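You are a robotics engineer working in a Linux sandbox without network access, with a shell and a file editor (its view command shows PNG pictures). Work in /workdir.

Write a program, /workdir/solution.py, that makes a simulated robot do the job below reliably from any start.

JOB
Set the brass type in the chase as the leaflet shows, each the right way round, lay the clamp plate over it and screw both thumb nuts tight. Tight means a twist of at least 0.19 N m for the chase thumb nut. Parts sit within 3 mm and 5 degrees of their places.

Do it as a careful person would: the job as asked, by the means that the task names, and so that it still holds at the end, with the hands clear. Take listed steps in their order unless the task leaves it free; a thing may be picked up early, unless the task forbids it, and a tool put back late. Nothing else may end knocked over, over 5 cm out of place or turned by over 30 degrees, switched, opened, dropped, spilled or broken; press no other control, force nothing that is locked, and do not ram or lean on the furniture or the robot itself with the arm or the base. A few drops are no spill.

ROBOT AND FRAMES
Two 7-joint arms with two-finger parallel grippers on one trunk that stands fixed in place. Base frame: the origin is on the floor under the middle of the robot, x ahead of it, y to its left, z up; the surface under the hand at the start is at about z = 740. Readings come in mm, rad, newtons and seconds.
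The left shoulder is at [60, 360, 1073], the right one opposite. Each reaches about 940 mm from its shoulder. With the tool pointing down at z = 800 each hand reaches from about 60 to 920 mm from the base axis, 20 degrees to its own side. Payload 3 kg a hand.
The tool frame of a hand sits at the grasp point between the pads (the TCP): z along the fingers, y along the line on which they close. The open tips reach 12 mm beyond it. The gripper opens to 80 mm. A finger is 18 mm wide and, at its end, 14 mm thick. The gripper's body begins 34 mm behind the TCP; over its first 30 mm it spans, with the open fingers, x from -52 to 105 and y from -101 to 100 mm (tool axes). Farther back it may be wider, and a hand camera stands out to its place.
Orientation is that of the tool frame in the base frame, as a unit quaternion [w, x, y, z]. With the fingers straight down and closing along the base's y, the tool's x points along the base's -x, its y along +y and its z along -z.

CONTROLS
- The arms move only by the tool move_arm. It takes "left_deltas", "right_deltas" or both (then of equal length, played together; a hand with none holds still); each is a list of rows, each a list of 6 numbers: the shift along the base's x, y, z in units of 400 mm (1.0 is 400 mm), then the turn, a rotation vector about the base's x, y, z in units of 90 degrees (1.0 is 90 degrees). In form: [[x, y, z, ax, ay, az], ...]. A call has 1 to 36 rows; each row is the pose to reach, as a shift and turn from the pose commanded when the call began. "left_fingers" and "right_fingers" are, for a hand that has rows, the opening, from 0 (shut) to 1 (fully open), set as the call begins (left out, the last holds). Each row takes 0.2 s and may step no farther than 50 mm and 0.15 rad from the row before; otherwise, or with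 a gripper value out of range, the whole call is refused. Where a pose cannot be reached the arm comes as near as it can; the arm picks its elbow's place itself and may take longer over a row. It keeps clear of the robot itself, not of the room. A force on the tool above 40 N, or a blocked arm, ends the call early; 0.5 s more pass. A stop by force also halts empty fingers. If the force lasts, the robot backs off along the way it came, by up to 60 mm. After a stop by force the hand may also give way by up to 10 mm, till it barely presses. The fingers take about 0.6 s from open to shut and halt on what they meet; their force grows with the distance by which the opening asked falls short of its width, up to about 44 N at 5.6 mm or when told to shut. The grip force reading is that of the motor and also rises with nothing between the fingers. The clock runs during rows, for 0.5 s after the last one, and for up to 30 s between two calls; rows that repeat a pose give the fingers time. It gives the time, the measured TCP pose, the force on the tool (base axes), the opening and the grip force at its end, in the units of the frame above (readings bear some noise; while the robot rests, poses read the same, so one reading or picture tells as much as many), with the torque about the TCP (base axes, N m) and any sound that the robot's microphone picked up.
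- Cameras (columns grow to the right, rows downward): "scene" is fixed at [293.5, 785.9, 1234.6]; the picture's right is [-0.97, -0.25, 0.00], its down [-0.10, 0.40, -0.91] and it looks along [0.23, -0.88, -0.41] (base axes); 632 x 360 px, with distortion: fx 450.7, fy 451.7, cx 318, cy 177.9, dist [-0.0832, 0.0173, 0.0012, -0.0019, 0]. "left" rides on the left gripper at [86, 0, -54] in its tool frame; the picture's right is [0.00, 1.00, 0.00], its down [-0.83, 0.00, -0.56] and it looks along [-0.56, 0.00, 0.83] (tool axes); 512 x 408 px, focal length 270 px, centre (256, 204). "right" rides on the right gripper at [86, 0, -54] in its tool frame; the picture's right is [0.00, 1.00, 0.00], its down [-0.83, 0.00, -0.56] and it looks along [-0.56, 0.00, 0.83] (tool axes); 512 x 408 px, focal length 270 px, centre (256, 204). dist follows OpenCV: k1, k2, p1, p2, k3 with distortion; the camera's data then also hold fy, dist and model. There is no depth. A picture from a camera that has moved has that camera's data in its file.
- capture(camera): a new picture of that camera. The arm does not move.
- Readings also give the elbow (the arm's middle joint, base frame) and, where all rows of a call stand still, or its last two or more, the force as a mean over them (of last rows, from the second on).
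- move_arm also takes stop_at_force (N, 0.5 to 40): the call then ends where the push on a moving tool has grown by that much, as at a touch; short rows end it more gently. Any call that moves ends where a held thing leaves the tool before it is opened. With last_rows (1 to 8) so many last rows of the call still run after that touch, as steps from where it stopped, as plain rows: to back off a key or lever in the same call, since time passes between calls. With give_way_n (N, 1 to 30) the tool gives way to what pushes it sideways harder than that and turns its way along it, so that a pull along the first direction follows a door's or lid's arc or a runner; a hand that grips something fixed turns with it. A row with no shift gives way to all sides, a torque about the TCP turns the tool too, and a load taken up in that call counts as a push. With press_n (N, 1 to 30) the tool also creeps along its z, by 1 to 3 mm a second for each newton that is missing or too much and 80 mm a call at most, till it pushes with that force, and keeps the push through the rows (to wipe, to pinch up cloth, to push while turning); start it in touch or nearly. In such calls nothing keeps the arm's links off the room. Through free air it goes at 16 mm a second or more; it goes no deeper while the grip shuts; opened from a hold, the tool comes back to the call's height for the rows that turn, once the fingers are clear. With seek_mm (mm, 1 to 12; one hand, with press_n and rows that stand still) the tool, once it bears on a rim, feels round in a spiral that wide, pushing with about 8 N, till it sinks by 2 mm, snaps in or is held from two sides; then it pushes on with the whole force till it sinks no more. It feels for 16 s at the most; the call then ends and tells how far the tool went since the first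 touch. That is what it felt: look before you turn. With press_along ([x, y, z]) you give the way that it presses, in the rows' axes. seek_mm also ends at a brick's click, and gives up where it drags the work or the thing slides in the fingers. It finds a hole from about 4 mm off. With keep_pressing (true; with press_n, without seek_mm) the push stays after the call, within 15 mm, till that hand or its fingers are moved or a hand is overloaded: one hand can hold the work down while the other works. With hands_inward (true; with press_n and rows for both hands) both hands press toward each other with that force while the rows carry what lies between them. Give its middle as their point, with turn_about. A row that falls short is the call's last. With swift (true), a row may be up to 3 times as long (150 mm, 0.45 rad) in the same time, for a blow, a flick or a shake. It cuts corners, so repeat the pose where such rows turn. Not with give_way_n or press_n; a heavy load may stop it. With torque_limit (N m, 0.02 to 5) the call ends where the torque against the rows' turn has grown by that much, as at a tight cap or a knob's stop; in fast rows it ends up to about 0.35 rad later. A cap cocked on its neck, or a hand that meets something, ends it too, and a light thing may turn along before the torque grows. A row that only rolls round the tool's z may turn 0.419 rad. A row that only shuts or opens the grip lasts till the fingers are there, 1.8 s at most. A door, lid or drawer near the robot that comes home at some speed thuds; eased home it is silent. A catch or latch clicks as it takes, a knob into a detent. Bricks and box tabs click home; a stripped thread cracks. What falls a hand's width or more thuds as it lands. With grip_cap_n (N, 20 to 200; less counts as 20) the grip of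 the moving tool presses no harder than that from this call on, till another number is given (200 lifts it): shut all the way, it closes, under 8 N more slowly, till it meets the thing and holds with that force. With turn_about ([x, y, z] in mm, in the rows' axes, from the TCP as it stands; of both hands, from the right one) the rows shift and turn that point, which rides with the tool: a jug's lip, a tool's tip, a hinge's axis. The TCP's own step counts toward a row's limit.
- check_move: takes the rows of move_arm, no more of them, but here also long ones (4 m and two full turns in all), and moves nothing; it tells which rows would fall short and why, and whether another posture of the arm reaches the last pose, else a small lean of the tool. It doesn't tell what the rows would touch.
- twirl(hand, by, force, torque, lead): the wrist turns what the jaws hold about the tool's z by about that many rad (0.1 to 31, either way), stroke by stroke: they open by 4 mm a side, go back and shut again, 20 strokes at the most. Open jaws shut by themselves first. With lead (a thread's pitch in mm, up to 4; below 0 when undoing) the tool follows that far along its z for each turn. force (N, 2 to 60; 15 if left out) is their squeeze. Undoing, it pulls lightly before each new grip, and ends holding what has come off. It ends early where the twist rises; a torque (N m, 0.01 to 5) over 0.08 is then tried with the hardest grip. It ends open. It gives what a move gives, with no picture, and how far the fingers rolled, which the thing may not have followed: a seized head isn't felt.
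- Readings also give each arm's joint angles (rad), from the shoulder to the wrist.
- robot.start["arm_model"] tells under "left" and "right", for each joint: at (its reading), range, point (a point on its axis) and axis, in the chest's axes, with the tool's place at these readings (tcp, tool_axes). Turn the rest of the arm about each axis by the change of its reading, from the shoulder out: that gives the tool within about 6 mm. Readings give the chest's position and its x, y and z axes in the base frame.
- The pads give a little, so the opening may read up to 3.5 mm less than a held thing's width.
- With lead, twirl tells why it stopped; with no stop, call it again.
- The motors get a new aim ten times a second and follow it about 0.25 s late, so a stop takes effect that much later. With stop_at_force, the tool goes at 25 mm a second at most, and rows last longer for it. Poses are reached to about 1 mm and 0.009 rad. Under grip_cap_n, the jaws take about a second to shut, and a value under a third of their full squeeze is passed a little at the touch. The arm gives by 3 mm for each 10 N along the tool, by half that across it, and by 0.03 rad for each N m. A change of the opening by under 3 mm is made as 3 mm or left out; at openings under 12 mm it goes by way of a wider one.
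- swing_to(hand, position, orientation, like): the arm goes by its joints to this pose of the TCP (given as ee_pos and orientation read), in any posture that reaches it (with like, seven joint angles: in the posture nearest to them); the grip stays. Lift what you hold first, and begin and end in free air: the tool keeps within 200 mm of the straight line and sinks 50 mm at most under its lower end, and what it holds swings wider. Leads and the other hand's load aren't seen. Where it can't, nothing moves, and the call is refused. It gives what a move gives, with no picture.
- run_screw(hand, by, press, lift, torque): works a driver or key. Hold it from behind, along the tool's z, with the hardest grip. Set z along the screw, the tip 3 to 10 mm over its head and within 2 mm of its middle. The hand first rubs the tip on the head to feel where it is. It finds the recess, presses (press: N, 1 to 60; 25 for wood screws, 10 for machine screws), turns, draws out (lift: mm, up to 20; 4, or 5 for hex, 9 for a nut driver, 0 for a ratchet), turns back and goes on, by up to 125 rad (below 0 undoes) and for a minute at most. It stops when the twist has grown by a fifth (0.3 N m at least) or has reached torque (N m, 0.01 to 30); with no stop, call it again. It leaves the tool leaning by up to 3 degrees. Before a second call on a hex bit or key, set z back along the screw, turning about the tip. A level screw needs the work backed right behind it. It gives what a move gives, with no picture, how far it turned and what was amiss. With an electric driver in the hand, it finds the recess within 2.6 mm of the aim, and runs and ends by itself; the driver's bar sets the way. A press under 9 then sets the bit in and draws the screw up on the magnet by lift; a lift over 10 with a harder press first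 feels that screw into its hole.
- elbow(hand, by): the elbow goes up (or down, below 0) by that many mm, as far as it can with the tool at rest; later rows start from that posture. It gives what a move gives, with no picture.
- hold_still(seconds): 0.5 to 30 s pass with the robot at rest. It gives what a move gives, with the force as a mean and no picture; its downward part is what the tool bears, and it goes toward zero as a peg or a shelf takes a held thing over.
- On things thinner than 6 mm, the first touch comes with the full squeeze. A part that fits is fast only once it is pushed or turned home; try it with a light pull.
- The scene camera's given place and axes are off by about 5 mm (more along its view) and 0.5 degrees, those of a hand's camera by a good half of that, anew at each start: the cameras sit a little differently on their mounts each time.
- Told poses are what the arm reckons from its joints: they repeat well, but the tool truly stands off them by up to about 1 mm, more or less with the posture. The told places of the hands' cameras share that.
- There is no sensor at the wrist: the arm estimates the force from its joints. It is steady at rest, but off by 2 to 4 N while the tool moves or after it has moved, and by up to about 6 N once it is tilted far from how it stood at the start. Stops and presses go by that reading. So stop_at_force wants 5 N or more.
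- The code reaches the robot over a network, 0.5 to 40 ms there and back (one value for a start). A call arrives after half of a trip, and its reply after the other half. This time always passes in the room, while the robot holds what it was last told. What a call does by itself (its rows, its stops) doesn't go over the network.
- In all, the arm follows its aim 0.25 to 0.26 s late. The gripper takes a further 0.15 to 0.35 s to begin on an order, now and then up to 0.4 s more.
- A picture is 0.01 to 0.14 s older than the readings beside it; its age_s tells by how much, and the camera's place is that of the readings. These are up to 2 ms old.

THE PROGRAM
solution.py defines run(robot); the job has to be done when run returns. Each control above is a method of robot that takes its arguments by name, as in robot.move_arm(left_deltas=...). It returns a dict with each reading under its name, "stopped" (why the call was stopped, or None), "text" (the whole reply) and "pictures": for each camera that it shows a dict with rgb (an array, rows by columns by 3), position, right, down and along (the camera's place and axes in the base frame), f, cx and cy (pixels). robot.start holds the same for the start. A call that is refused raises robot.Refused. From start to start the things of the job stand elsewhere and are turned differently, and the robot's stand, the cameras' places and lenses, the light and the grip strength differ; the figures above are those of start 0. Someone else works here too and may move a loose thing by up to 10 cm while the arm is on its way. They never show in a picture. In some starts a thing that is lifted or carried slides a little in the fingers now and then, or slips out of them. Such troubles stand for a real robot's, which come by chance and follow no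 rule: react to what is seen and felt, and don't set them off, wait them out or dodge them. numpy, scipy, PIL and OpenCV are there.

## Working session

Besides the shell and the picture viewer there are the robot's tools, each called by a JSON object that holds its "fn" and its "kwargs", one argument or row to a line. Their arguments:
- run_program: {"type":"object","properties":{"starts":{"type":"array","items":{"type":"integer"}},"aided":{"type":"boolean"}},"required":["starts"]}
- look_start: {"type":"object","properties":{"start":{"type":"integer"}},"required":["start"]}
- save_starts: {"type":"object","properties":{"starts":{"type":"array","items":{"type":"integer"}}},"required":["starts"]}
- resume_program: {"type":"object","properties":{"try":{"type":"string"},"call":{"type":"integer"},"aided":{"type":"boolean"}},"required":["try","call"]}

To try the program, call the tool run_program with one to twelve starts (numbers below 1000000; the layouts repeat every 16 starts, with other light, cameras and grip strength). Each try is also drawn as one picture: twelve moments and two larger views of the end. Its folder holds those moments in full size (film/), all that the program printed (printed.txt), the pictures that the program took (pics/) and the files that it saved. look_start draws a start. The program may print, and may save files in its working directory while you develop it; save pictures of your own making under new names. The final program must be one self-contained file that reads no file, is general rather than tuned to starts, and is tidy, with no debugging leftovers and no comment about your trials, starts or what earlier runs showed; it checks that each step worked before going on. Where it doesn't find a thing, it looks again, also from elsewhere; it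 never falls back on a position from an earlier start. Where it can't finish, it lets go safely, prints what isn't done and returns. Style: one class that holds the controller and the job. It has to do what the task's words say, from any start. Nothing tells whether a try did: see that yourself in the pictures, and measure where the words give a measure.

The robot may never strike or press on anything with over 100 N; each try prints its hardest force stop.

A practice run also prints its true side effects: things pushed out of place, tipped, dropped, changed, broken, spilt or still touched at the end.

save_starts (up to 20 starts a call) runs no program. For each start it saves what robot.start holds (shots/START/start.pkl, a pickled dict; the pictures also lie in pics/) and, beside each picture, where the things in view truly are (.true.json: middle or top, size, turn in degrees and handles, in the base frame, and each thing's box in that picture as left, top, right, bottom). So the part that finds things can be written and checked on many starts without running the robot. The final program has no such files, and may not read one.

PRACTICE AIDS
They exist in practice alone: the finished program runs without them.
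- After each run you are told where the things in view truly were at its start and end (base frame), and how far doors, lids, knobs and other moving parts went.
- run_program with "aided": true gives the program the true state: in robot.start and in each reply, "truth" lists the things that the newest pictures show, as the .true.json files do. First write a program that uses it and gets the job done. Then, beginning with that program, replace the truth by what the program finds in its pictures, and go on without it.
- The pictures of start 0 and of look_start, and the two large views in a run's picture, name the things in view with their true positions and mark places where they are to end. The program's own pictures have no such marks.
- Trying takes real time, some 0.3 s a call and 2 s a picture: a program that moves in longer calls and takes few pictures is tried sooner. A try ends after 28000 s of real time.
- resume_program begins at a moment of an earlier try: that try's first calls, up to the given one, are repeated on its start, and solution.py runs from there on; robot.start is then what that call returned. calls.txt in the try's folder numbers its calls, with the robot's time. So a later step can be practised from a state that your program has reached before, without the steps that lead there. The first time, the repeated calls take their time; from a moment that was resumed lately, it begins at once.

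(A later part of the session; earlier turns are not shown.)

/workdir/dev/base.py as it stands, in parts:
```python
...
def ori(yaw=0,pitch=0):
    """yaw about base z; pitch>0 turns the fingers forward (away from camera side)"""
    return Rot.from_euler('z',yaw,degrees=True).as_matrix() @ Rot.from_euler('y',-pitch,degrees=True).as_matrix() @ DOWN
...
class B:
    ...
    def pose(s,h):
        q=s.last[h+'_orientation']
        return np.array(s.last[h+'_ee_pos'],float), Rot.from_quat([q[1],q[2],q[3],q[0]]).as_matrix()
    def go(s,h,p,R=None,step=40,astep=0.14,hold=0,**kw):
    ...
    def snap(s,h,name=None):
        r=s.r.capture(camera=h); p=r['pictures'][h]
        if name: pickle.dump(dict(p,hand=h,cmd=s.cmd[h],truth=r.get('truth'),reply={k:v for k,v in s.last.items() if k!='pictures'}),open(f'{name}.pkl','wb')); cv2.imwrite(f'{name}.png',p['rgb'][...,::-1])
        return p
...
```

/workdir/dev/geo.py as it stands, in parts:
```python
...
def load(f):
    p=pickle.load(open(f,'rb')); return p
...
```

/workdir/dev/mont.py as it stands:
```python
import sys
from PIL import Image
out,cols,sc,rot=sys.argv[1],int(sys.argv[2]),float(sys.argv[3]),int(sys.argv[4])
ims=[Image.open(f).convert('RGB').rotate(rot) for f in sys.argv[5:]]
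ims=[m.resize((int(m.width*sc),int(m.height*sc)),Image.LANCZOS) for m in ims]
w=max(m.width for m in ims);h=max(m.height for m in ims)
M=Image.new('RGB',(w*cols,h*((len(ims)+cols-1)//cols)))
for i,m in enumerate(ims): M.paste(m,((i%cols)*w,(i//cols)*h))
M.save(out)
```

{"fn": "run_program", "kwargs": {
  "starts": [1],
  "aided": true
}}

```text
start 1: the program ran to its end; ended at 184 s after 145 calls; force stops 0; side effects: none; picture: runs/008_start1/film.png
truly, at the start (base frame, mm): sprig die middle [587.0, -245.0, 752.0], turned -54.0 degrees; letter t type middle [540.0, 386.0, 752.0], turned -71.0 degrees; letter e type middle [338.0, -56.0, 752.0], turned 95.0 degrees; letter a type middle [616.0, 259.0, 752.0], turned 53.0 degrees; tea character type middle [744.0, 397.0, 752.0], turned 116.0 degrees; clamp plate middle [710.0, 140.0, 761.0], turned -90.0 degrees; chase thumb nut middle [619.0, -52.0, 745.0], turned 160.0 degrees; chase thumb nut middle [616.0, -117.0, 745.0], turned -127.0 degrees; letter n type middle [550.0, -80.0, 752.0], turned -94.0 degrees; letter s type middle [550.0, 280.0, 752.0], turned -76.0 degrees; type chase middle [590.0, 100.0, 754.0], turned -90.0 degrees
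truly, at the end (base frame, mm): sprig die middle [590.0, 59.0, 762.0], turned -90.0 degrees; letter t type middle [590.0, 81.0, 762.0], turned -90.0 degrees; letter e type middle [590.0, 99.0, 762.0], turned -90.0 degrees; letter a type middle [590.0, 118.0, 762.0], turned -90.0 degrees; tea character type middle [591.0, 142.0, 762.0], turned -90.0 degrees; clamp plate middle [710.0, 140.0, 761.0], turned -90.0 degrees; chase thumb nut middle [619.0, -52.0, 745.0], turned 160.0 degrees; chase thumb nut middle [616.0, -117.0, 745.0], turned -127.0 degrees; letter s type middle [550.0, 280.0, 752.0], turned -76.0 degrees
long as the tool got
open [589.8, 82.6, 769.3] F [0.1, -1.2, 0.2] w 31.5 g 0.1 
E letter e type [338.0, -56.0, 752.0] 95.0
down [337.9, -57.3, 758.3] F [-1.1, -1.4, -1.2] w 43.7 g 0.1 
shut [337.9, -57.3, 758.3] F [-0.9, -1.3, -1.1] w 21.6 g 40.8 
up [338.0, -57.6, 819.5] F [-1.1, -0.7, -2.3] w 21.6 g 41.2 
over [589.6, 102.2, 819.9] F [0.4, -0.5, -0.2] w 21.6 g 41.0 
low [589.5, 101.9, 794.7] F [1.6, 0.9, -1.5] w 21.6 g 40.9 
stopped stopped in row 6 (right hand): the force on the tool changed by as much as was asked; the commanded pose now lies on the row's line, as far along as the tool got []
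set [590.2, 101.5, 767.9] F [-0.1, 1.9, -0.1] w 21.6 g 40.8 stopped in row 6 (right hand): the force on the tool changed by as much as was asked; the commanded pose now lies on the row's line, as far along as the tool got
open [590.1, 101.5, 767.8] F [-0.6, 1.9, -0.3] w 32.5 g 0.0 
A letter a type [616.0, 259.0, 752.0] 53.0
down [615.0, 257.0, 758.8] F [-1.3, -0.1, 0.0] w 43.9 g 0.0 
shut [615.0, 257.0, 758.8] F [-1.0, -0.3, -0.1] w 21.6 g 40.7 
up [614.6, 257.2, 819.5] F [-0.7, -1.2, -1.0] w 21.6 g 41.0 
over [590.2, 119.9, 819.6] F [-1.3, 0.8, -0.5] w 21.6 g 41.2 
low [590.2, 119.9, 794.2] F [-0.9, 0.8, -1.2] w 21.6 g 40.6 
stopped stopped in row 6 (left hand): the force on the tool changed by as much as was asked; the commanded pose now lies on the row's line, as far along as the tool got []
set [590.3, 120.0, 773.2] F [0.8, 0.0, -1.7] w 21.6 g 41.1 stopped in row 6 (left hand): the force on the tool changed by as much as was asked; the commanded pose now lies on the row's line, as far along as the tool got
open [590.2, 120.0, 773.3] F [0.6, 0.3, -0.9] w 31.7 g 0.1 
tea tea character type [744.0, 397.0, 752.0] 116.0
down [744.8, 395.1, 759.3] F [-1.4, -0.7, -0.2] w 43.9 g 0.0 
shut [744.8, 395.1, 759.3] F [-1.2, -0.8, -0.3] w 21.6 g 40.9 
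up [745.1, 394.7, 819.7] F [-0.5, 0.2, -1.6] w 21.6 g 41.0 
over [589.7, 144.2, 820.1] F [-0.6, 0.0, -0.9] w 21.6 g 41.4 
low [589.9, 143.5, 795.1] F [0.1, 0.3, -1.5] w 21.6 g 40.4 
stopped stopped in row 6 (left hand): the force on the tool changed by as much as was asked; the commanded pose now lies on the row's line, as far along as the tool got []
set [589.9, 144.2, 769.3] F [-0.2, 0.6, 0.3] w 21.6 g 41.2 stopped in row 6 (left hand): the force on the tool changed by as much as was asked; the commanded pose now lies on the row's line, as far along as the tool got
open [589.9, 144.2, 769.3] F [-0.1, 0.1, 0.0] w 31.7 g 0.1
```

```bash
cd /workdir; cat runs/008_start1/printed.txt | cut -c1-110 | head -30; python3 dev/mont.py /tmp/m.png 3 1 0 runs/008_start1/A_{0pre,1near,2down,3shut,4up,5over,6low,7set,8left}.png
```

```text
stopped None ['right hand out of reach, approached as far as the arm can: row 4 (row 4: the arm is stretched; 
sprig sprig die [587.0, -245.0, 752.0] -54.0
down [585.5, -244.3, 759.4] F [-0.1, 0.7, -0.7] w 43.9 g 0.0 
shut [585.4, -244.4, 759.6] F [-0.1, 0.5, -0.2] w 21.6 g 41.0 
up [585.4, -244.1, 820.4] F [-0.9, 2.0, -0.8] w 21.6 g 40.9 
over [589.7, 59.7, 820.0] F [-0.8, -0.5, -3.3] w 21.6 g 40.6 
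low [590.3, 60.0, 778.4] F [0.3, 1.0, -2.9] w 21.6 g 40.3 
stopped stopped in row 3 (right hand): the force on the tool changed by as much as was asked; the commanded po
set [590.3, 59.9, 769.8] F [1.4, 0.7, -1.1] w 21.6 g 41.4 stopped in row 3 (right hand): the force on the tool
open [590.3, 59.9, 769.8] F [1.5, 0.7, -0.9] w 31.7 g 0.0 
T letter t type [540.0, 386.0, 752.0] -71.0
down [539.2, 387.8, 759.3] F [-0.3, -1.3, 0.2] w 43.9 g 0.0 
shut [539.3, 387.1, 759.5] F [-0.9, -0.6, 0.0] w 21.6 g 40.6 
up [539.0, 387.2, 820.1] F [0.1, -0.7, -1.4] w 21.6 g 40.8 
over [589.9, 82.4, 819.8] F [-0.9, -0.6, -1.2] w 21.6 g 41.3 
low [590.0, 82.3, 794.9] F [-1.1, -1.0, 0.1] w 21.6 g 40.7 
stopped stopped in row 6 (left hand): the force on the tool changed by as much as was asked; the commanded pos
set [589.8, 82.6, 769.3] F [-0.2, -0.6, 0.0] w 21.6 g 40.9 stopped in row 6 (left hand): the force on the tool
open [589.8, 82.6, 769.3] F [0.1, -1.2, 0.2] w 31.5 g 0.1 
E letter e type [338.0, -56.0, 752.0] 95.0
down [337.9, -57.3, 758.3] F [-1.1, -1.4, -1.2] w 43.7 g 0.1 
shut [337.9, -57.3, 758.3] F [-0.9, -1.3, -1.1] w 21.6 g 40.8 
up [338.0, -57.6, 819.5] F [-1.1, -0.7, -2.3] w 21.6 g 41.2 
over [589.6, 102.2, 819.9] F [0.4, -0.5, -0.2] w 21.6 g 41.0 
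low [589.5, 101.9, 794.7] F [1.6, 0.9, -1.5] w 21.6 g 40.9 
stopped stopped in row 6 (right hand): the force on the tool changed by as much as was asked; the commanded po
set [590.2, 101.5, 767.9] F [-0.1, 1.9, -0.1] w 21.6 g 40.8 stopped in row 6 (right hand): the force on the to
open [590.1, 101.5, 767.8] F [-0.6, 1.9, -0.3] w 32.5 g 0.0 
A letter a type [616.0, 259.0, 752.0] 53.0
down [615.0, 257.0, 758.8] F [-1.3, -0.1, 0.0] w 43.9 g 0.0 
```

View /tmp/m.png

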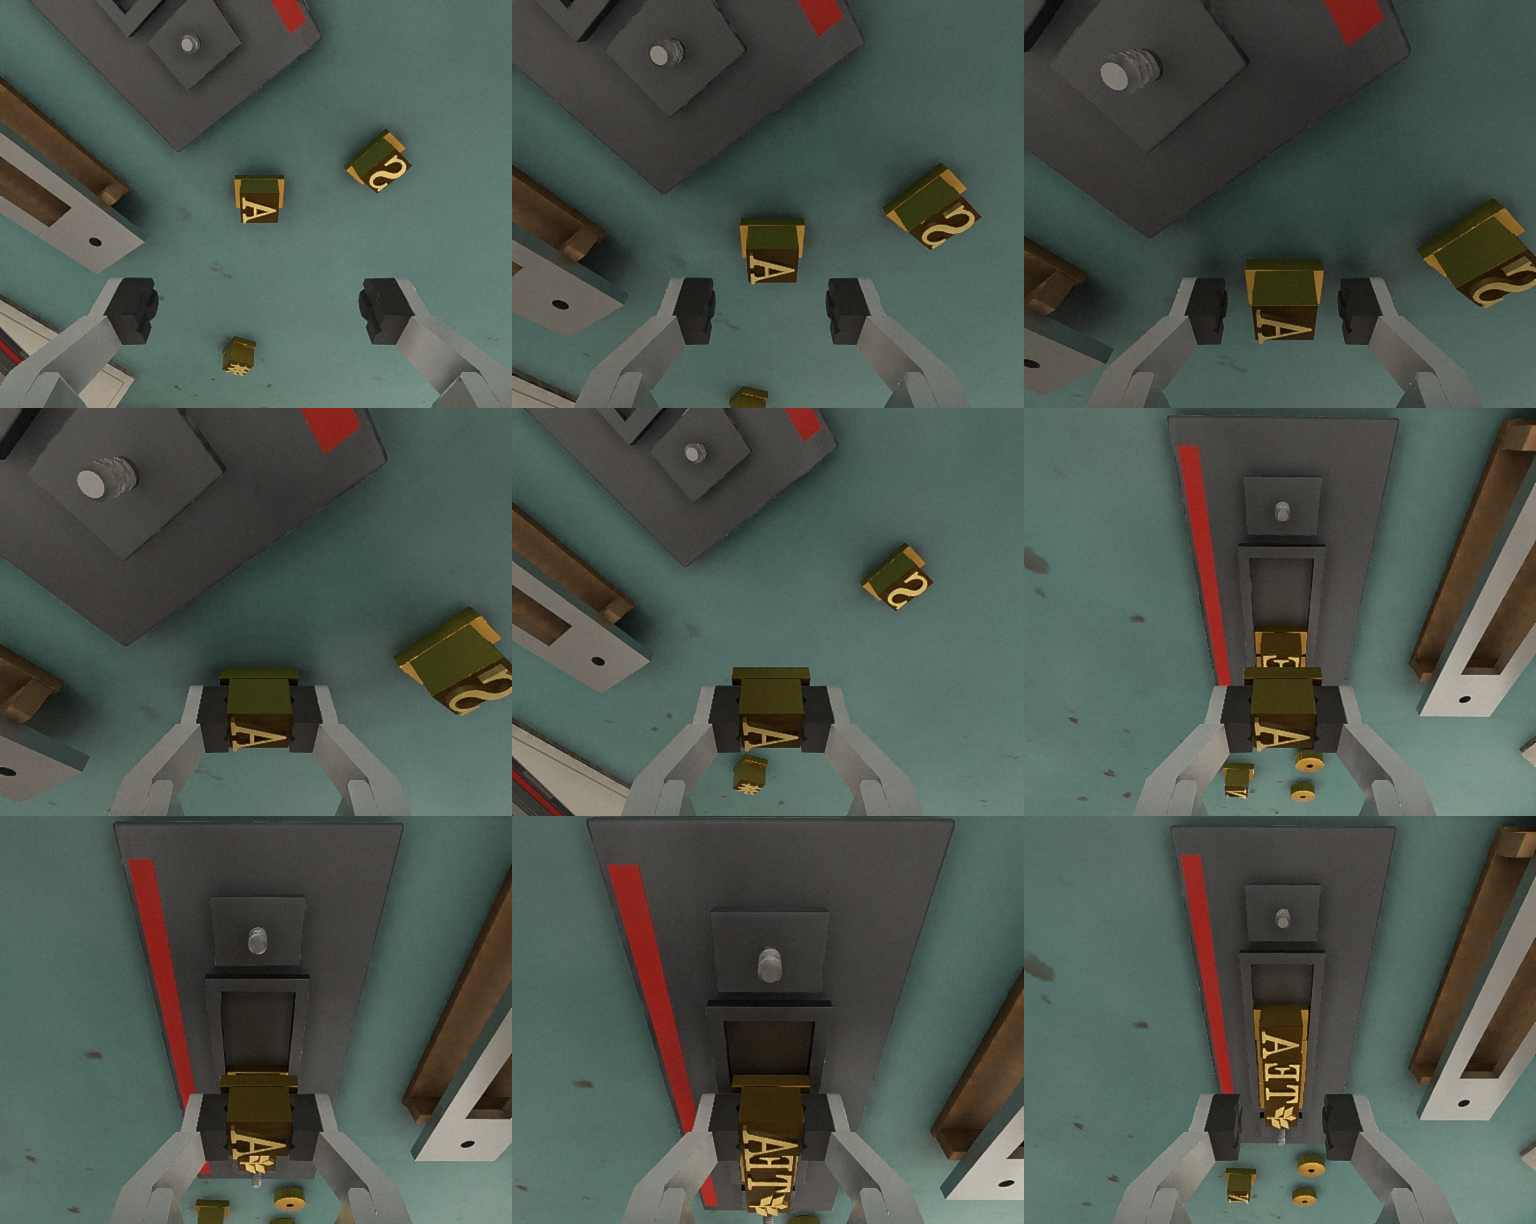

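```bash
cd /workdir; cat dev/base.py > solution.py; cat >> solution.py <<'E'
def say(b,h,tag):
    r=b.last; R=b.pose(h)[1]
    print(tag,r['time_s'],np.round(r[h+'_ee_pos'],1).tolist(),round(np.degrees(np.arctan2(-R[0,1],R[1,1])),1),'F',r[h+'_contact_force'],'M',r[h+'_wrist_torque'],'w',r[h+'_gripper_width'],'g',r[h+'_grip_force'],(r['stopped'] or '')[:50])
def run(robot):
    b=B(robot)
    C=np.array([590,100.]); h='left'; k='plate'
    g=np.array([710,140.])
    b.go(h,[*g,850],ori(-90),hold=2); b.snap(h,f'{k}_0pre')
    b.go(h,[*g,800],hold=2,fingers=.8); b.snap(h,f'{k}_1near')
    b.go(h,[*g,768],step=10,hold=2); say(b,h,'down'); b.snap(h,f'{k}_2down')
    b.go(h,[*g,768],fingers=0); say(b,h,'shut'); b.snap(h,f'{k}_3shut')
    b.go(h,[*g,820],step=20,hold=2); say(b,h,'up'); b.snap(h,f'{k}_4up')
    b.go(h,[*C,820],step=20,hold=2); say(b,h,'over'); b.snap(h,f'{k}_5over')
    b.go(h,[*C,788],step=15,hold=2); say(b,h,'low'); b.snap(h,f'{k}_6low')
    b.go(h,[*C,762],step=5,stop_at_force=8); say(b,h,'set'); b.snap(h,f'{k}_7set')
    b.go(h,b.cmd[h][0],fingers=.75); say(b,h,'open');
    b.go(h,b.cmd[h][0]+[0,0,50],step=15,hold=2); b.snap(h,f'{k}_8left')
    b.go(h,[400,430,1000],ori(0))
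    h='right'; k='nut'; g=np.array([619,-52.])
    b.go(h,[*g,830],ori(90),hold=2); b.snap(h,f'{k}_0pre')
    b.go(h,[*g,785],hold=2,fingers=.55); b.snap(h,f'{k}_1near')
    b.go(h,[*g,754],step=10,hold=2); say(b,h,'down'); b.snap(h,f'{k}_2down')
    for by in (0.6,1.3,2.0,3.0,-5):
        b.last=robot.twirl(hand=h,by=by); say(b,h,f'tw{by}'); print(b.last['text'].split('\n')[0][:300]); b.cmd[h]=b.pose(h)
    print(b.last['text']); print(list(b.last))
E
```

```text
(no output)
```

{"fn": "resume_program", "kwargs": {
  "try": "008_start1",
  "call": 145,
  "aided": true
}}

```text
start 1: the program ran to its end; ended at 285 s after 31 calls; force stops 0; side effects: none; picture: runs/009_start1/film.png
truly, at the start (base frame, mm): sprig die middle [587.0, -245.0, 752.0], turned -54.0 degrees; letter t type middle [540.0, 386.0, 752.0], turned -71.0 degrees; letter e type middle [338.0, -56.0, 752.0], turned 95.0 degrees; letter a type middle [616.0, 259.0, 752.0], turned 53.0 degrees; tea character type middle [744.0, 397.0, 752.0], turned 116.0 degrees; clamp plate middle [710.0, 140.0, 761.0], turned -90.0 degrees; chase thumb nut middle [619.0, -52.0, 745.0], turned 160.0 degrees; chase thumb nut middle [616.0, -117.0, 745.0], turned -127.0 degrees; letter n type middle [550.0, -80.0, 752.0], turned -94.0 degrees; letter s type middle [550.0, 280.0, 752.0], turned -76.0 degrees; type chase middle [590.0, 100.0, 754.0], turned -90.0 degrees
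truly, at the end (base frame, mm): sprig die middle [590.0, 59.0, 762.0], turned -90.0 degrees; letter t type middle [591.0, 81.0, 762.0], turned -90.0 degrees; letter e type middle [590.0, 99.0, 762.0], turned -90.0 degrees; letter a type middle [590.0, 118.0, 762.0], turned -90.0 degrees; tea character type middle [591.0, 142.0, 762.0], turned -90.0 degrees; clamp plate middle [591.0, 99.0, 760.0], turned -90.0 degrees; chase thumb nut middle [619.0, -50.0, 745.0], turned 56.0 degrees; chase thumb nut middle [616.0, -117.0, 745.0], turned -127.0 degrees; letter n type middle [550.0, -80.0, 752.0], turned -94.0 degrees; type chase middle [590.0, 100.0, 754.0], turned -90.0 degrees; letter s type middle [550.0, 280.0, 752.0], turned -76.0 degrees; leaflet middle [941.0, 153.0, 873.0], turned -99.0 degrees
-0.22, -0.06] w 47.6 g 41.0 
low 197.3 [590.2, 100.5, 788.6] -89.8 F [-1.3, 0.2, -2.2] M [0.09, -0.25, 0.03] w 47.6 g 40.8 
stopped stopped in row 6 (left hand): the force on the tool changed by as much as was asked; the commanded pose now lies on the row's line, as far along as the tool got []
set 199.2 [590.3, 100.3, 768.7] -89.8 F [-0.7, 0.3, -2.6] M [0.05, -0.17, -0.01] w 47.6 g 41.2 stopped in row 6 (left hand): the force on the too
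open 200.6 [590.4, 100.2, 768.7] -89.8 F [-0.3, 0.2, 0.6] M [0.12, -0.08, -0.11] w 59.8 g 0.0 
down 211.7 [619.0, -51.8, 754.0] 90.0 F [-0.6, 0.3, 1.1] M [-0.07, -0.24, -0.07] w 43.9 g 0.0 
tw0.6 218.1 [619.4, -51.6, 754.0] 55.5 F [1.4, 0.3, 0.0] M [0.03, 0.03, 0.06] w 39.0 g 0.1 
time_s: 218.1
tw1.3 225.9 [618.8, -51.5, 754.1] -18.8 F [0.7, -1.0, -2.4] M [0.06, 0.09, 0.11] w 38.7 g 0.0 
time_s: 225.9
tw2.0 241.7 [618.6, -51.0, 753.8] -72.8 F [1.5, -0.5, -0.1] M [0.03, 0.06, 0.12] w 38.7 g 0.1 
time_s: 241.7
tw3.0 265.0 [618.4, -50.6, 753.9] -64.9 F [-1.0, 0.1, -3.6] M [-0.07, -0.07, 0.01] w 38.7 g 0.0 
time_s: 265.0
tw-5 285.0 [618.6, -50.2, 753.6] 41.0 F [-0.1, -0.6, 1.4] M [0.09, -0.12, 0.11] w 38.7 g 0.2 
time_s: 285.0
time_s: 285.0
left_ee_pos: [400.0, 429.9, 1000.2]
left_orientation: [-0.002, 0.002, 1.0, -0.001]
left_contact_force: [-0.4, -0.3, 0.6]
left_mean force: [-0.44, -0.31, 0.54]
left_wrist_torque: [-0.06, 0.04, -0.01]
left_gripper_width: 59.8
left_grip_force: 0.0
left_joint angles: [-0.75, -0.618, 0.569, 2.775, 0.394, 0.949, -0.513]
left_elbow: [-1.9, 241.0, 1371.0]
right_ee_pos: [618.6, -50.2, 753.6]
right_orientation: [-0.004, -0.35, 0.937, -0.005]
right_contact_force: [-0.1, -0.6, 1.4]
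right_mean force: [-0.16, -0.56, 1.38]
right_wrist_torque: [0.09, -0.12, 0.11]
right_gripper_width: 38.7
right_grip_force: 0.2
right_joint angles: [-1.782, -1.171, 2.162, 1.728, 1.178, 0.969, -0.833]
right_elbow: [192.1, -72.1, 1154.0]
chest position: [0.0, 0.0, 1073.0]
chest axes: [[1.0, 0.0, 0.0], [0.0, 1.0, 0.0], [0.0, 0.0, 1.0]]
fingers rolled: -4.992
strokes: 3
['stopped', 'text', 'time_s', 'left_ee_pos', 'left_orientation', 'left_contact_force', 'left_mean force', 'left_wrist_torque', 'left_gripper_width', 'left_grip_force', 'left_joint angles', 'left_elbow', 'right_ee_pos', 'right_orientation', 'right_contact_force', 'right_mean force', 'right_wrist_torque', 'right_gripper_width', 'right_grip_force', 'right_joint angles', 'right_elbow', 'chest position', 'chest axes', 'fingers rolled', 'strokes', 'truth', 'pictures']
```

```bash
cd /workdir; cat runs/009_start1/printed.txt | cut -c1-140 | head -8; python3 dev/mont.py /tmp/m.png 3 1 0 runs/009_start1/plate_{0pre,1near,2down,3shut,4up,5over,6low,7set,8left}.png; python3 - <<'E'
import pickle
p=pickle.load(open('runs/009_start1/plate_8left.pkl','rb'))
for t in p['truth']: print(t)
E
```

```text
down 190.1 [710.6, 140.7, 768.6] -89.8 F [-0.4, -0.2, 0.2] M [-0.04, -0.13, -0.11] w 64.0 g 0.1 
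shut 191.8 [710.5, 140.7, 768.6] -89.8 F [-0.2, -0.4, 0.2] M [0.04, -0.14, -0.07] w 47.6 g 40.9 
up 193.3 [710.1, 140.0, 821.0] -89.9 F [-0.3, 1.4, -2.4] M [-0.21, -0.14, -0.13] w 47.6 g 40.8 
over 195.7 [590.0, 100.6, 820.8] -89.8 F [-0.3, 0.4, -2.2] M [-0.05, -0.22, -0.06] w 47.6 g 41.0 
low 197.3 [590.2, 100.5, 788.6] -89.8 F [-1.3, 0.2, -2.2] M [0.09, -0.25, 0.03] w 47.6 g 40.8 
stopped stopped in row 6 (left hand): the force on the tool changed by as much as was asked; the commanded pose now lies on the row's line, 
set 199.2 [590.3, 100.3, 768.7] -89.8 F [-0.7, 0.3, -2.6] M [0.05, -0.17, -0.01] w 47.6 g 41.2 stopped in row 6 (left hand): the force on th
open 200.6 [590.4, 100.2, 768.7] -89.8 F [-0.3, 0.2, 0.6] M [0.12, -0.08, -0.11] w 59.8 g 0.0 
{'name': 'sprig die', 'centre': [590.0, 59.0, 762.0], 'size': [26.0, 30.0, 23.0], 'yaw': -90.0, 'tilt': 0, 'foot_top_z': [750.0, 773.0]}
{'name': 'letter t type', 'centre': [591.0, 81.0, 762.0], 'size': [19.0, 30.0, 23.0], 'yaw': -90.0, 'tilt': 0, 'foot_top_z': [750.0, 773.0]}
{'name': 'letter e type', 'centre': [590.0, 99.0, 762.0], 'size': [17.0, 30.0, 23.0], 'yaw': -90.0, 'tilt': 0, 'foot_top_z': [750.0, 773.0]}
{'name': 'letter a type', 'centre': [590.0, 118.0, 762.0], 'size': [21.0, 30.0, 23.0], 'yaw': -90.0, 'tilt': 0, 'foot_top_z': [750.0, 773.0]}
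{'name': 'tea character type', 'centre': [591.0, 142.0, 762.0], 'size': [24.0, 30.0, 23.0], 'yaw': -90.0, 'tilt': 0, 'foot_top_z': [750.0, 773.0]}
{'name': 'clamp plate', 'centre': [591.0, 99.0, 760.0], 'size': [192.0, 48.0, 6.0], 'yaw': -90.0, 'tilt': 1, 'foot_top_z': [756.0, 764.0]}
{'name': 'chase thumb nut', 'centre': [619.0, -52.0, 745.0], 'size': [26.0, 26.0, 11.0], 'yaw': 160.0, 'tilt': 0, 'foot_top_z': [740.0, 751.0]}
{'name': 'chase thumb nut', 'centre': [616.0, -117.0, 745.0], 'size': [26.0, 26.0, 11.0], 'yaw': -127.0, 'tilt': 0, 'foot_top_z': [740.0, 751.0]}
{'name': 'type chase', 'centre': [590.0, 100.0, 754.0], 'size': [220.0, 90.0, 29.0], 'yaw': -90.0, 'tilt': 0, 'foot_top_z': [740.0, 769.0]}
{'name': 'letter s type', 'centre': [550.0, 280.0, 752.0], 'size': [15.0, 30.0, 23.0], 'yaw': -76.0, 'tilt': 0, 'foot_top_z': [740.0, 763.0]}
{'name': 'letter n type', 'centre': [550.0, -80.0, 752.0], 'size': [22.0, 30.0, 23.0], 'yaw': -94.0, 'tilt': 0, 'foot_top_z': [740.0, 763.0]}
{'name': 'leaflet', 'centre': [941.0, 153.0, 873.0], 'size': [420.0, 193.0, 265.0], 'yaw': -99.0, 'tilt': 0, 'foot_top_z': [740.0, 1005.0]}
```

View /tmp/m.png

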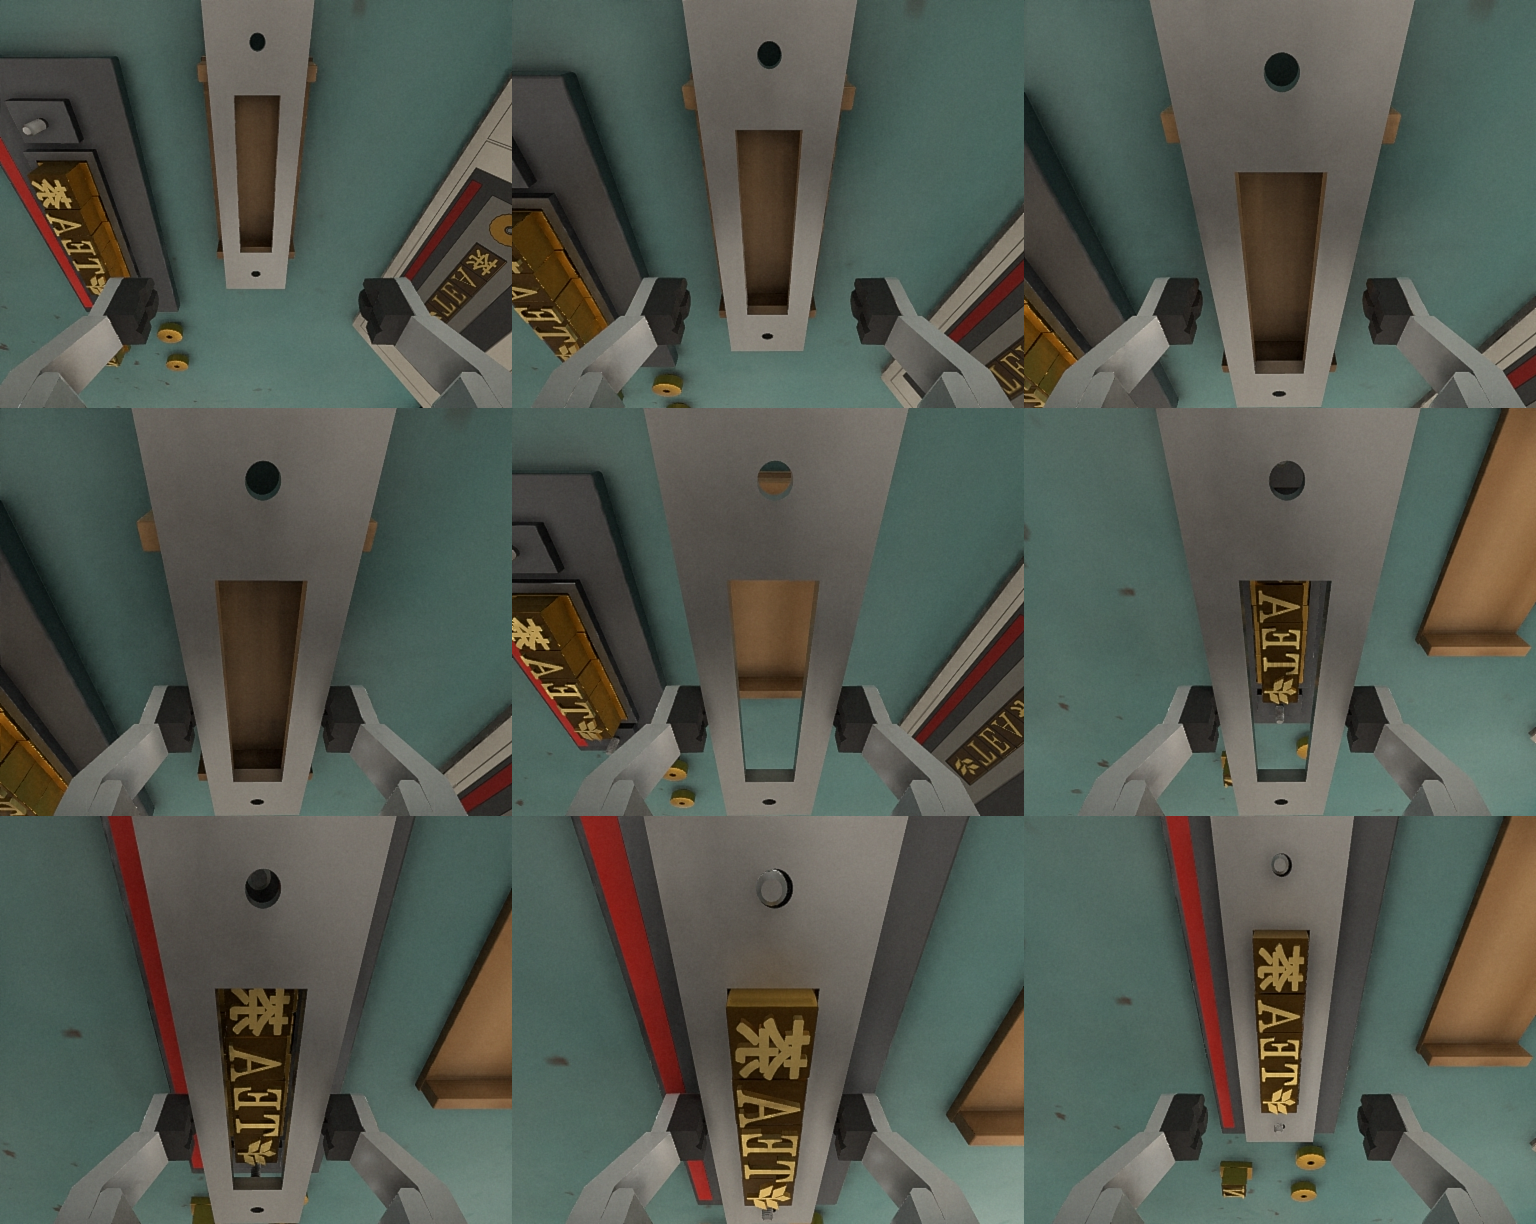

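```bash
cd /workdir; tail -32 runs/009_start1/calls.txt | cut -c1-150; cat dev/base.py > solution.py; cat >> solution.py <<'E'
def say(b,h,tag):
    r=b.last; R=b.pose(h)[1]
    print(tag,r['time_s'],np.round(r[h+'_ee_pos'],1).tolist(),round(np.degrees(np.arctan2(-R[0,1],R[1,1])),1),'F',r[h+'_contact_force'],'M',r[h+'_wrist_torque'],'w',r[h+'_gripper_width'],'g',r[h+'_grip_force'],(r['stopped'] or '')[:50])
E
```

```text
145 183.7 s move_arm
146 187.0 s move_arm
147 187.0 s capture
148 188.4 s move_arm
149 188.4 s capture
150 190.1 s move_arm
151 190.1 s capture
152 191.8 s move_arm
153 191.8 s capture
154 193.3 s move_arm
155 193.4 s capture
156 195.7 s move_arm
157 195.7 s capture
158 197.3 s move_arm
159 197.3 s capture
160 199.2 s move_arm
161 199.2 s capture
162 200.6 s move_arm
163 202.3 s move_arm
164 202.3 s capture
165 205.3 s move_arm
166 208.6 s move_arm
167 208.6 s capture
168 210.0 s move_arm
169 210.0 s capture
170 211.7 s move_arm
171 211.7 s capture
172 218.1 s twirl
173 225.9 s twirl
174 241.7 s twirl
175 265.0 s twirl
176 285.0 s twirl
```

```bash
cd /workdir; cp solution.py dev/head.py; cat >> solution.py <<'E'
def tr(b,h,name):
    for t in b.r.capture(camera=h)['truth']:
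        if name in t['name']: print('   ',t['centre'],t['yaw'],t['tilt'],t['foot_top_z'],{k:v for k,v in t.items() if k not in ('name','centre','yaw','tilt','foot_top_z','size')})
def run(robot):
    b=B(robot)
    C=np.array([590,100.]); h='left'; k='plate'
    b.go(h,b.cmd[h][0],hold=5,press_n=12,give_way_n=3); say(b,h,'press'); print(b.last['text'][-200:]); b.cmd[h]=b.pose(h); tr(b,h,'plate')
    b.go(h,b.cmd[h][0],hold=5,press_n=20,give_way_n=3); say(b,h,'press'); b.cmd[h]=b.pose(h); tr(b,h,'plate')
    b.go(h,b.cmd[h][0],fingers=.75); say(b,h,'open');
    b.go(h,b.cmd[h][0]+[0,0,50],step=15,hold=2); b.snap(h,f'{k}_8left'); tr(b,h,'plate')
    b.go(h,[400,430,1000],ori(0))
    h='right'; k='nut'; g=np.array([619,-52.])
    b.go(h,[*g,830],ori(90),hold=2); b.snap(h,f'{k}_0pre')
    b.go(h,[*g,785],hold=2,fingers=.55); b.snap(h,f'{k}_1near')
    b.go(h,[*g,754],step=10,hold=2); say(b,h,'down'); b.snap(h,f'{k}_2down')
    b.go(h,[*g,754],fingers=0); say(b,h,'shut'); b.snap(h,f'{k}_3shut')
    b.go(h,[*g,820],step=20,hold=2); say(b,h,'up'); b.snap(h,f'{k}_4up')
    q=C+[0,-78]
    b.go(h,[*q,820],step=20,hold=2); say(b,h,'over'); b.snap(h,f'{k}_5over')
    b.go(h,[*q,790],step=15,hold=2); say(b,h,'low'); b.snap(h,f'{k}_6low')
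    b.go(h,[*q,774],step=3,stop_at_force=6); say(b,h,'set'); b.snap(h,f'{k}_7set'); tr(b,h,'nut')
    b.go(h,b.cmd[h][0],ori(125),hold=1); say(b,h,'back'); tr(b,h,'nut')
    for i in range(4):
        b.last=robot.twirl(hand=h,by=1.22,lead=1.0,torque=.25); say(b,h,f'tw{i}'); b.cmd[h]=b.pose(h)
        print(b.last['text'].split('chest axes')[1][55:]); tr(b,h,'nut'); b.snap(h,f'{k}_8tw{i}')
        b.go(h,b.cmd[h][0],ori(125),astep=.4,hold=1); say(b,h,'back')
E
```

```text
(no output)
```

{"fn": "resume_program", "kwargs": {
  "try": "009_start1",
  "call": 161,
  "aided": true
}}

```text
start 1: the program ran to its end; ended at 270 s after 44 calls; force stops 0; side effects: none; picture: runs/010_start1/film.png
truly, at the start (base frame, mm): sprig die middle [587.0, -245.0, 752.0], turned -54.0 degrees; letter t type middle [540.0, 386.0, 752.0], turned -71.0 degrees; letter e type middle [338.0, -56.0, 752.0], turned 95.0 degrees; letter a type middle [616.0, 259.0, 752.0], turned 53.0 degrees; tea character type middle [744.0, 397.0, 752.0], turned 116.0 degrees; clamp plate middle [710.0, 140.0, 761.0], turned -90.0 degrees; chase thumb nut middle [619.0, -52.0, 745.0], turned 160.0 degrees; chase thumb nut middle [616.0, -117.0, 745.0], turned -127.0 degrees; letter n type middle [550.0, -80.0, 752.0], turned -94.0 degrees; letter s type middle [550.0, 280.0, 752.0], turned -76.0 degrees; type chase middle [590.0, 100.0, 754.0], turned -90.0 degrees
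truly, at the end (base frame, mm): sprig die middle [590.0, 59.0, 762.0], turned -90.0 degrees; letter t type middle [590.0, 81.0, 762.0], turned -90.0 degrees; letter e type middle [590.0, 99.0, 762.0], turned -90.0 degrees; letter a type middle [590.0, 118.0, 762.0], turned -90.0 degrees; tea character type middle [590.0, 142.0, 762.0], turned -90.0 degrees; clamp plate middle [591.0, 99.0, 759.0], turned -90.0 degrees; chase thumb nut middle [590.0, 22.0, 773.0], turned -113.0 degrees; chase thumb nut middle [616.0, -117.0, 745.0], turned -127.0 degrees; type chase middle [590.0, 100.0, 754.0], turned -90.0 degrees; letter n type middle [550.0, -80.0, 752.0], turned -94.0 degrees; letter s type middle [550.0, 280.0, 752.0], turned -76.0 degrees; leaflet middle [941.0, 153.0, 873.0], turned -99.0 degrees
] -90.0 F [-0.6, 0.3, 0.4] M [0.08, 0.0, 0.1] w 59.8 g 0.1 
    [591.0, 99.0, 759.0] -90.0 0 [756.0, 762.0] {}
down 215.8 [618.7, -52.0, 753.5] 89.8 F [-1.6, -1.9, -1.0] M [0.18, -0.19, 0.02] w 43.9 g 0.0 
shut 217.4 [618.7, -52.0, 753.5] 89.8 F [-1.5, -2.0, -0.9] M [0.19, -0.19, 0.02] w 24.7 g 41.1 
up 219.2 [619.0, -52.4, 819.9] 89.8 F [-0.7, -0.1, -2.5] M [-0.01, -0.17, -0.05] w 24.7 g 40.8 
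over 220.9 [590.2, 21.7, 819.8] 89.8 F [1.4, 0.1, -0.3] M [-0.12, 0.04, -0.14] w 24.7 g 41.1 
low 222.3 [590.1, 21.6, 790.0] 89.8 F [0.6, 1.5, -0.7] M [-0.13, -0.05, 0.02] w 24.7 g 41.1 
stopped stopped in row 5 (right hand): the force on the tool changed by as much as was asked; the commanded pose now lies on the row's line, as far along as the tool got []
set 223.8 [589.8, 22.1, 781.5] 89.8 F [0.0, -0.1, -1.1] M [-0.01, -0.1, 0.03] w 24.4 g 41.3 stopped in row 5 (right hand): the force on the to
    [590.0, 22.0, 774.0] 162.0 0 [768.0, 779.0] {}
    [616.0, -117.0, 745.0] -127.0 0 [740.0, 751.0] {}
back 225.6 [589.7, 22.0, 781.4] 124.9 F [0.5, -0.9, -0.9] M [0.04, -0.1, -0.52] w 24.7 g 41.1 
    [590.0, 22.0, 774.0] 165.0 0 [768.0, 779.0] {}
    [616.0, -117.0, 745.0] -127.0 0 [740.0, 751.0] {}
tw0 240.5 [590.1, 21.8, 781.3] 58.7 F [0.3, 0.3, -2.4] M [-0.05, -0.02, -0.02] w 39.0 g 0.1 
ingers rolled: 1.222
strokes: 3
    [590.0, 22.0, 773.0] 97.0 0 [768.0, 779.0] {}
    [616.0, -117.0, 745.0] -127.0 0 [740.0, 751.0] {}
back 241.9 [590.0, 21.8, 781.7] 125.2 F [-1.0, 0.7, -1.0] M [-0.16, -0.11, 0.04] w 39.0 g 0.1 
tw1 249.7 [589.1, 21.6, 781.6] 54.9 F [-1.5, 0.8, 1.4] M [-0.09, -0.25, -0.04] w 39.3 g 0.1 
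ingers rolled: 1.222
strokes: 2
    [590.0, 22.0, 773.0] 26.0 0 [768.0, 779.0] {}
    [616.0, -117.0, 745.0] -127.0 0 [740.0, 751.0] {}
back 251.2 [589.3, 21.5, 781.4] 125.5 F [0.1, 0.8, -0.7] M [-0.32, 0.04, -0.02] w 39.3 g 0.1 
tw2 258.7 [589.6, 21.6, 781.4] 55.2 F [-1.6, 0.2, -2.0] M [-0.02, -0.2, 0.1] w 39.0 g 0.0 
ingers rolled: 1.222
strokes: 2
    [590.0, 22.0, 773.0] -44.0 0 [767.0, 778.0] {}
    [616.0, -117.0, 745.0] -127.0 0 [740.0, 751.0] {}
back 260.3 [588.9, 21.3, 781.1] 125.4 F [-0.4, 0.7, -0.2] M [-0.08, -0.15, 0.03] w 39.0 g 0.1 
tw3 268.0 [589.5, 21.5, 781.1] 55.3 F [-0.4, 1.7, -0.7] M [-0.23, -0.09, 0.1] w 39.0 g 0.0 
ingers rolled: 1.222
strokes: 2
    [590.0, 22.0, 773.0] -113.0 0 [767.0, 778.0] {}
    [616.0, -117.0, 745.0] -127.0 0 [740.0, 751.0] {}
back 269.6 [589.4, 21.5, 781.2] 125.0 F [-0.4, -0.1, 0.9] M [0.05, -0.04, 0.06] w 39.0 g 0.1
```

```bash
cd /workdir; head -8 runs/010_start1/printed.txt | cut -c1-220; tail -3 runs/010_start1/calls.txt; python3 dev/mont.py /tmp/m.png 3 1 0 runs/010_start1/nut_{0pre,1near,2down,3shut,4up,5over,6low,7set,8tw3}.png; cp dev/head.py solution.py; cat >> dev/head.py <<'E'
def tr(b,h,name,first=False):
    for t in b.r.capture(camera=h)['truth']:
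        if name in t['name']:
            print('   ',t['centre'],t['yaw'],t['tilt'],t['foot_top_z'],{k:v for k,v in t.items() if k not in ('name','centre','yaw','tilt','foot_top_z','size')})
            if first: break
def tail(b): return b.last['text'].split('chest axes')[1].split('\n',1)[1:]
E
cp dev/head.py solution.py; cat >> solution.py <<'E'
def run(robot):
    b=B(robot); h='right'; q=np.array([590,22.]); z=781.2
    for i in range(40):
        b.last=robot.twirl(hand=h,by=1.3,lead=1.0,torque=.25); b.cmd[h]=b.pose(h)
        z-=b.last['fingers rolled']/6.283
        odd=b.last['stopped'] or len(tail(b)[0])>40 or abs(b.last['fingers rolled']-1.3)>.05
        if odd or i%8==0:
            say(b,h,f'tw{i}'); print(b.last['stopped'],tail(b)); tr(b,h,'nut',1)
        b.go(h,[*q,z],ori(127),astep=.4 if 0 else .14,hold=1)
        if odd: break
E
```

```text
press 201.0 [590.4, 100.1, 767.8] -89.8 F [-1.4, -0.2, 7.7] M [0.15, 0.02, 0.08] w 47.6 g 41.0 
_elbow: [23.9, -162.0, 1330.2]
left joints allow a turn about the tool's z of: [3.142, -3.84]
chest position: [-0.2, 0.0, 1073.0]
chest axes: [[1.0, 0.0, 0.0002], [0.0, 1.0, 0.0], [-0.0002, 0.0, 1.0]]
    [591.0, 99.0, 760.0] -90.0 1 [756.0, 764.0] {}
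press 202.7 [590.4, 100.1, 767.7] -89.8 F [-3.0, 2.6, 18.8] M [0.26, -0.03, 0.21] w 47.6 g 41.8 
    [591.0, 99.0, 760.0] -90.0 1 [756.0, 764.0] {}
203 268.1 s capture
204 268.1 s capture
205 269.6 s move_arm
```

View /tmp/m.png

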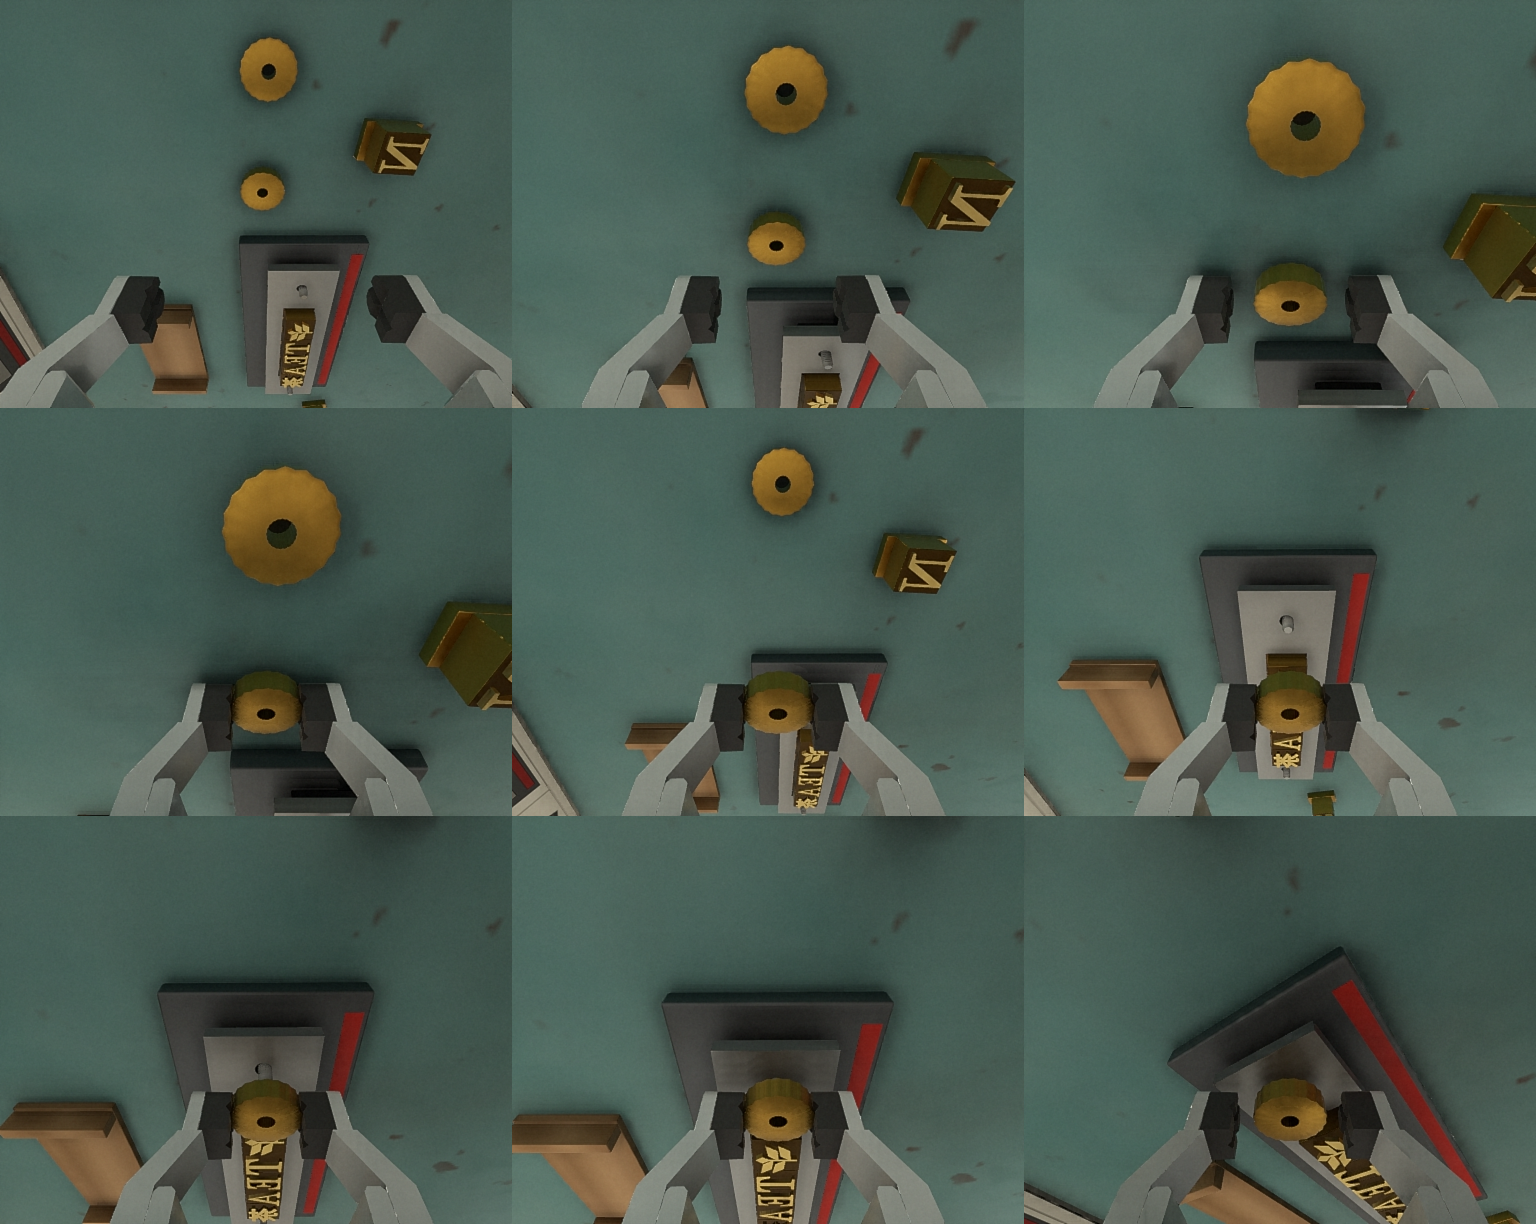

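{"fn": "resume_program", "kwargs": {
  "try": "010_start1",
  "call": 205,
  "aided": true
}}

```text
start 1: the program ran to its end; ended at 548 s after 57 calls; force stops 0; side effects: none; picture: runs/011_start1/film.png
truly, at the start (base frame, mm): sprig die middle [587.0, -245.0, 752.0], turned -54.0 degrees; letter t type middle [540.0, 386.0, 752.0], turned -71.0 degrees; letter e type middle [338.0, -56.0, 752.0], turned 95.0 degrees; letter a type middle [616.0, 259.0, 752.0], turned 53.0 degrees; tea character type middle [744.0, 397.0, 752.0], turned 116.0 degrees; clamp plate middle [710.0, 140.0, 761.0], turned -90.0 degrees; chase thumb nut middle [619.0, -52.0, 745.0], turned 160.0 degrees; chase thumb nut middle [616.0, -117.0, 745.0], turned -127.0 degrees; letter n type middle [550.0, -80.0, 752.0], turned -94.0 degrees; letter s type middle [550.0, 280.0, 752.0], turned -76.0 degrees; type chase middle [590.0, 100.0, 754.0], turned -90.0 degrees
truly, at the end (base frame, mm): sprig die middle [591.0, 59.0, 762.0], turned -90.0 degrees; letter t type middle [591.0, 81.0, 762.0], turned -90.0 degrees; letter e type middle [591.0, 99.0, 762.0], turned -90.0 degrees; letter a type middle [590.0, 119.0, 762.0], turned -90.0 degrees; tea character type middle [591.0, 142.0, 762.0], turned -90.0 degrees; clamp plate middle [591.0, 100.0, 759.0], turned -90.0 degrees; chase thumb nut middle [590.0, 22.0, 768.0], turned 153.0 degrees; type chase middle [590.0, 100.0, 754.0], turned -90.0 degrees; letter n type middle [550.0, -80.0, 752.0], turned -94.0 degrees; letter s type middle [550.0, 280.0, 752.0], turned -76.0 degrees; leaflet middle [941.0, 153.0, 873.0], turned -99.0 degrees
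tw0 277.4 [589.6, 21.7, 781.1] 50.6 F [-0.3, -0.3, -2.4] M [-0.1, 0.06, 0.04] w 39.3 g 0.1 
None ['fingers rolled: 1.292\nstrokes: 2']
    [590.0, 22.0, 773.0] 172.0 0 [767.0, 778.0] {}
tw8 360.9 [590.1, 21.5, 780.3] 52.5 F [0.1, 0.4, -0.6] M [0.02, -0.01, 0.03] w 39.3 g 0.1 
None ['fingers rolled: 1.292\nstrokes: 2']
    [590.0, 22.0, 771.0] -65.0 0 [765.0, 776.0] {}
tw16 444.5 [589.7, 21.3, 777.4] 52.3 F [-1.2, -0.4, -1.3] M [-0.06, -0.14, 0.07] w 39.3 g 0.1 
None ['fingers rolled: 1.292\nstrokes: 2']
    [590.0, 22.0, 769.0] 57.0 0 [764.0, 775.0] {}
tw24 528.1 [590.4, 22.1, 776.0] 52.7 F [0.3, 1.5, -0.3] M [-0.21, -0.04, -0.04] w 39.0 g 0.1 
None ['fingers rolled: 1.292\nstrokes: 2']
    [590.0, 22.0, 768.0] -179.0 0 [762.0, 773.0] {}
tw25 546.7 [590.3, 20.9, 776.4] 105.7 F [-0.3, -0.3, -0.2] M [0.01, -0.13, 0.01] w 39.8 g 0.1 the twist at the wrist rose to the torque asked fo
the twist at the wrist rose to the torque asked for ['fingers rolled: 0.838\nstrokes: 2\nstopped: the twist at the wrist rose to the torque asked for']
    [590.0, 22.0, 768.0] 153.0 0 [762.0, 773.0] {}
```

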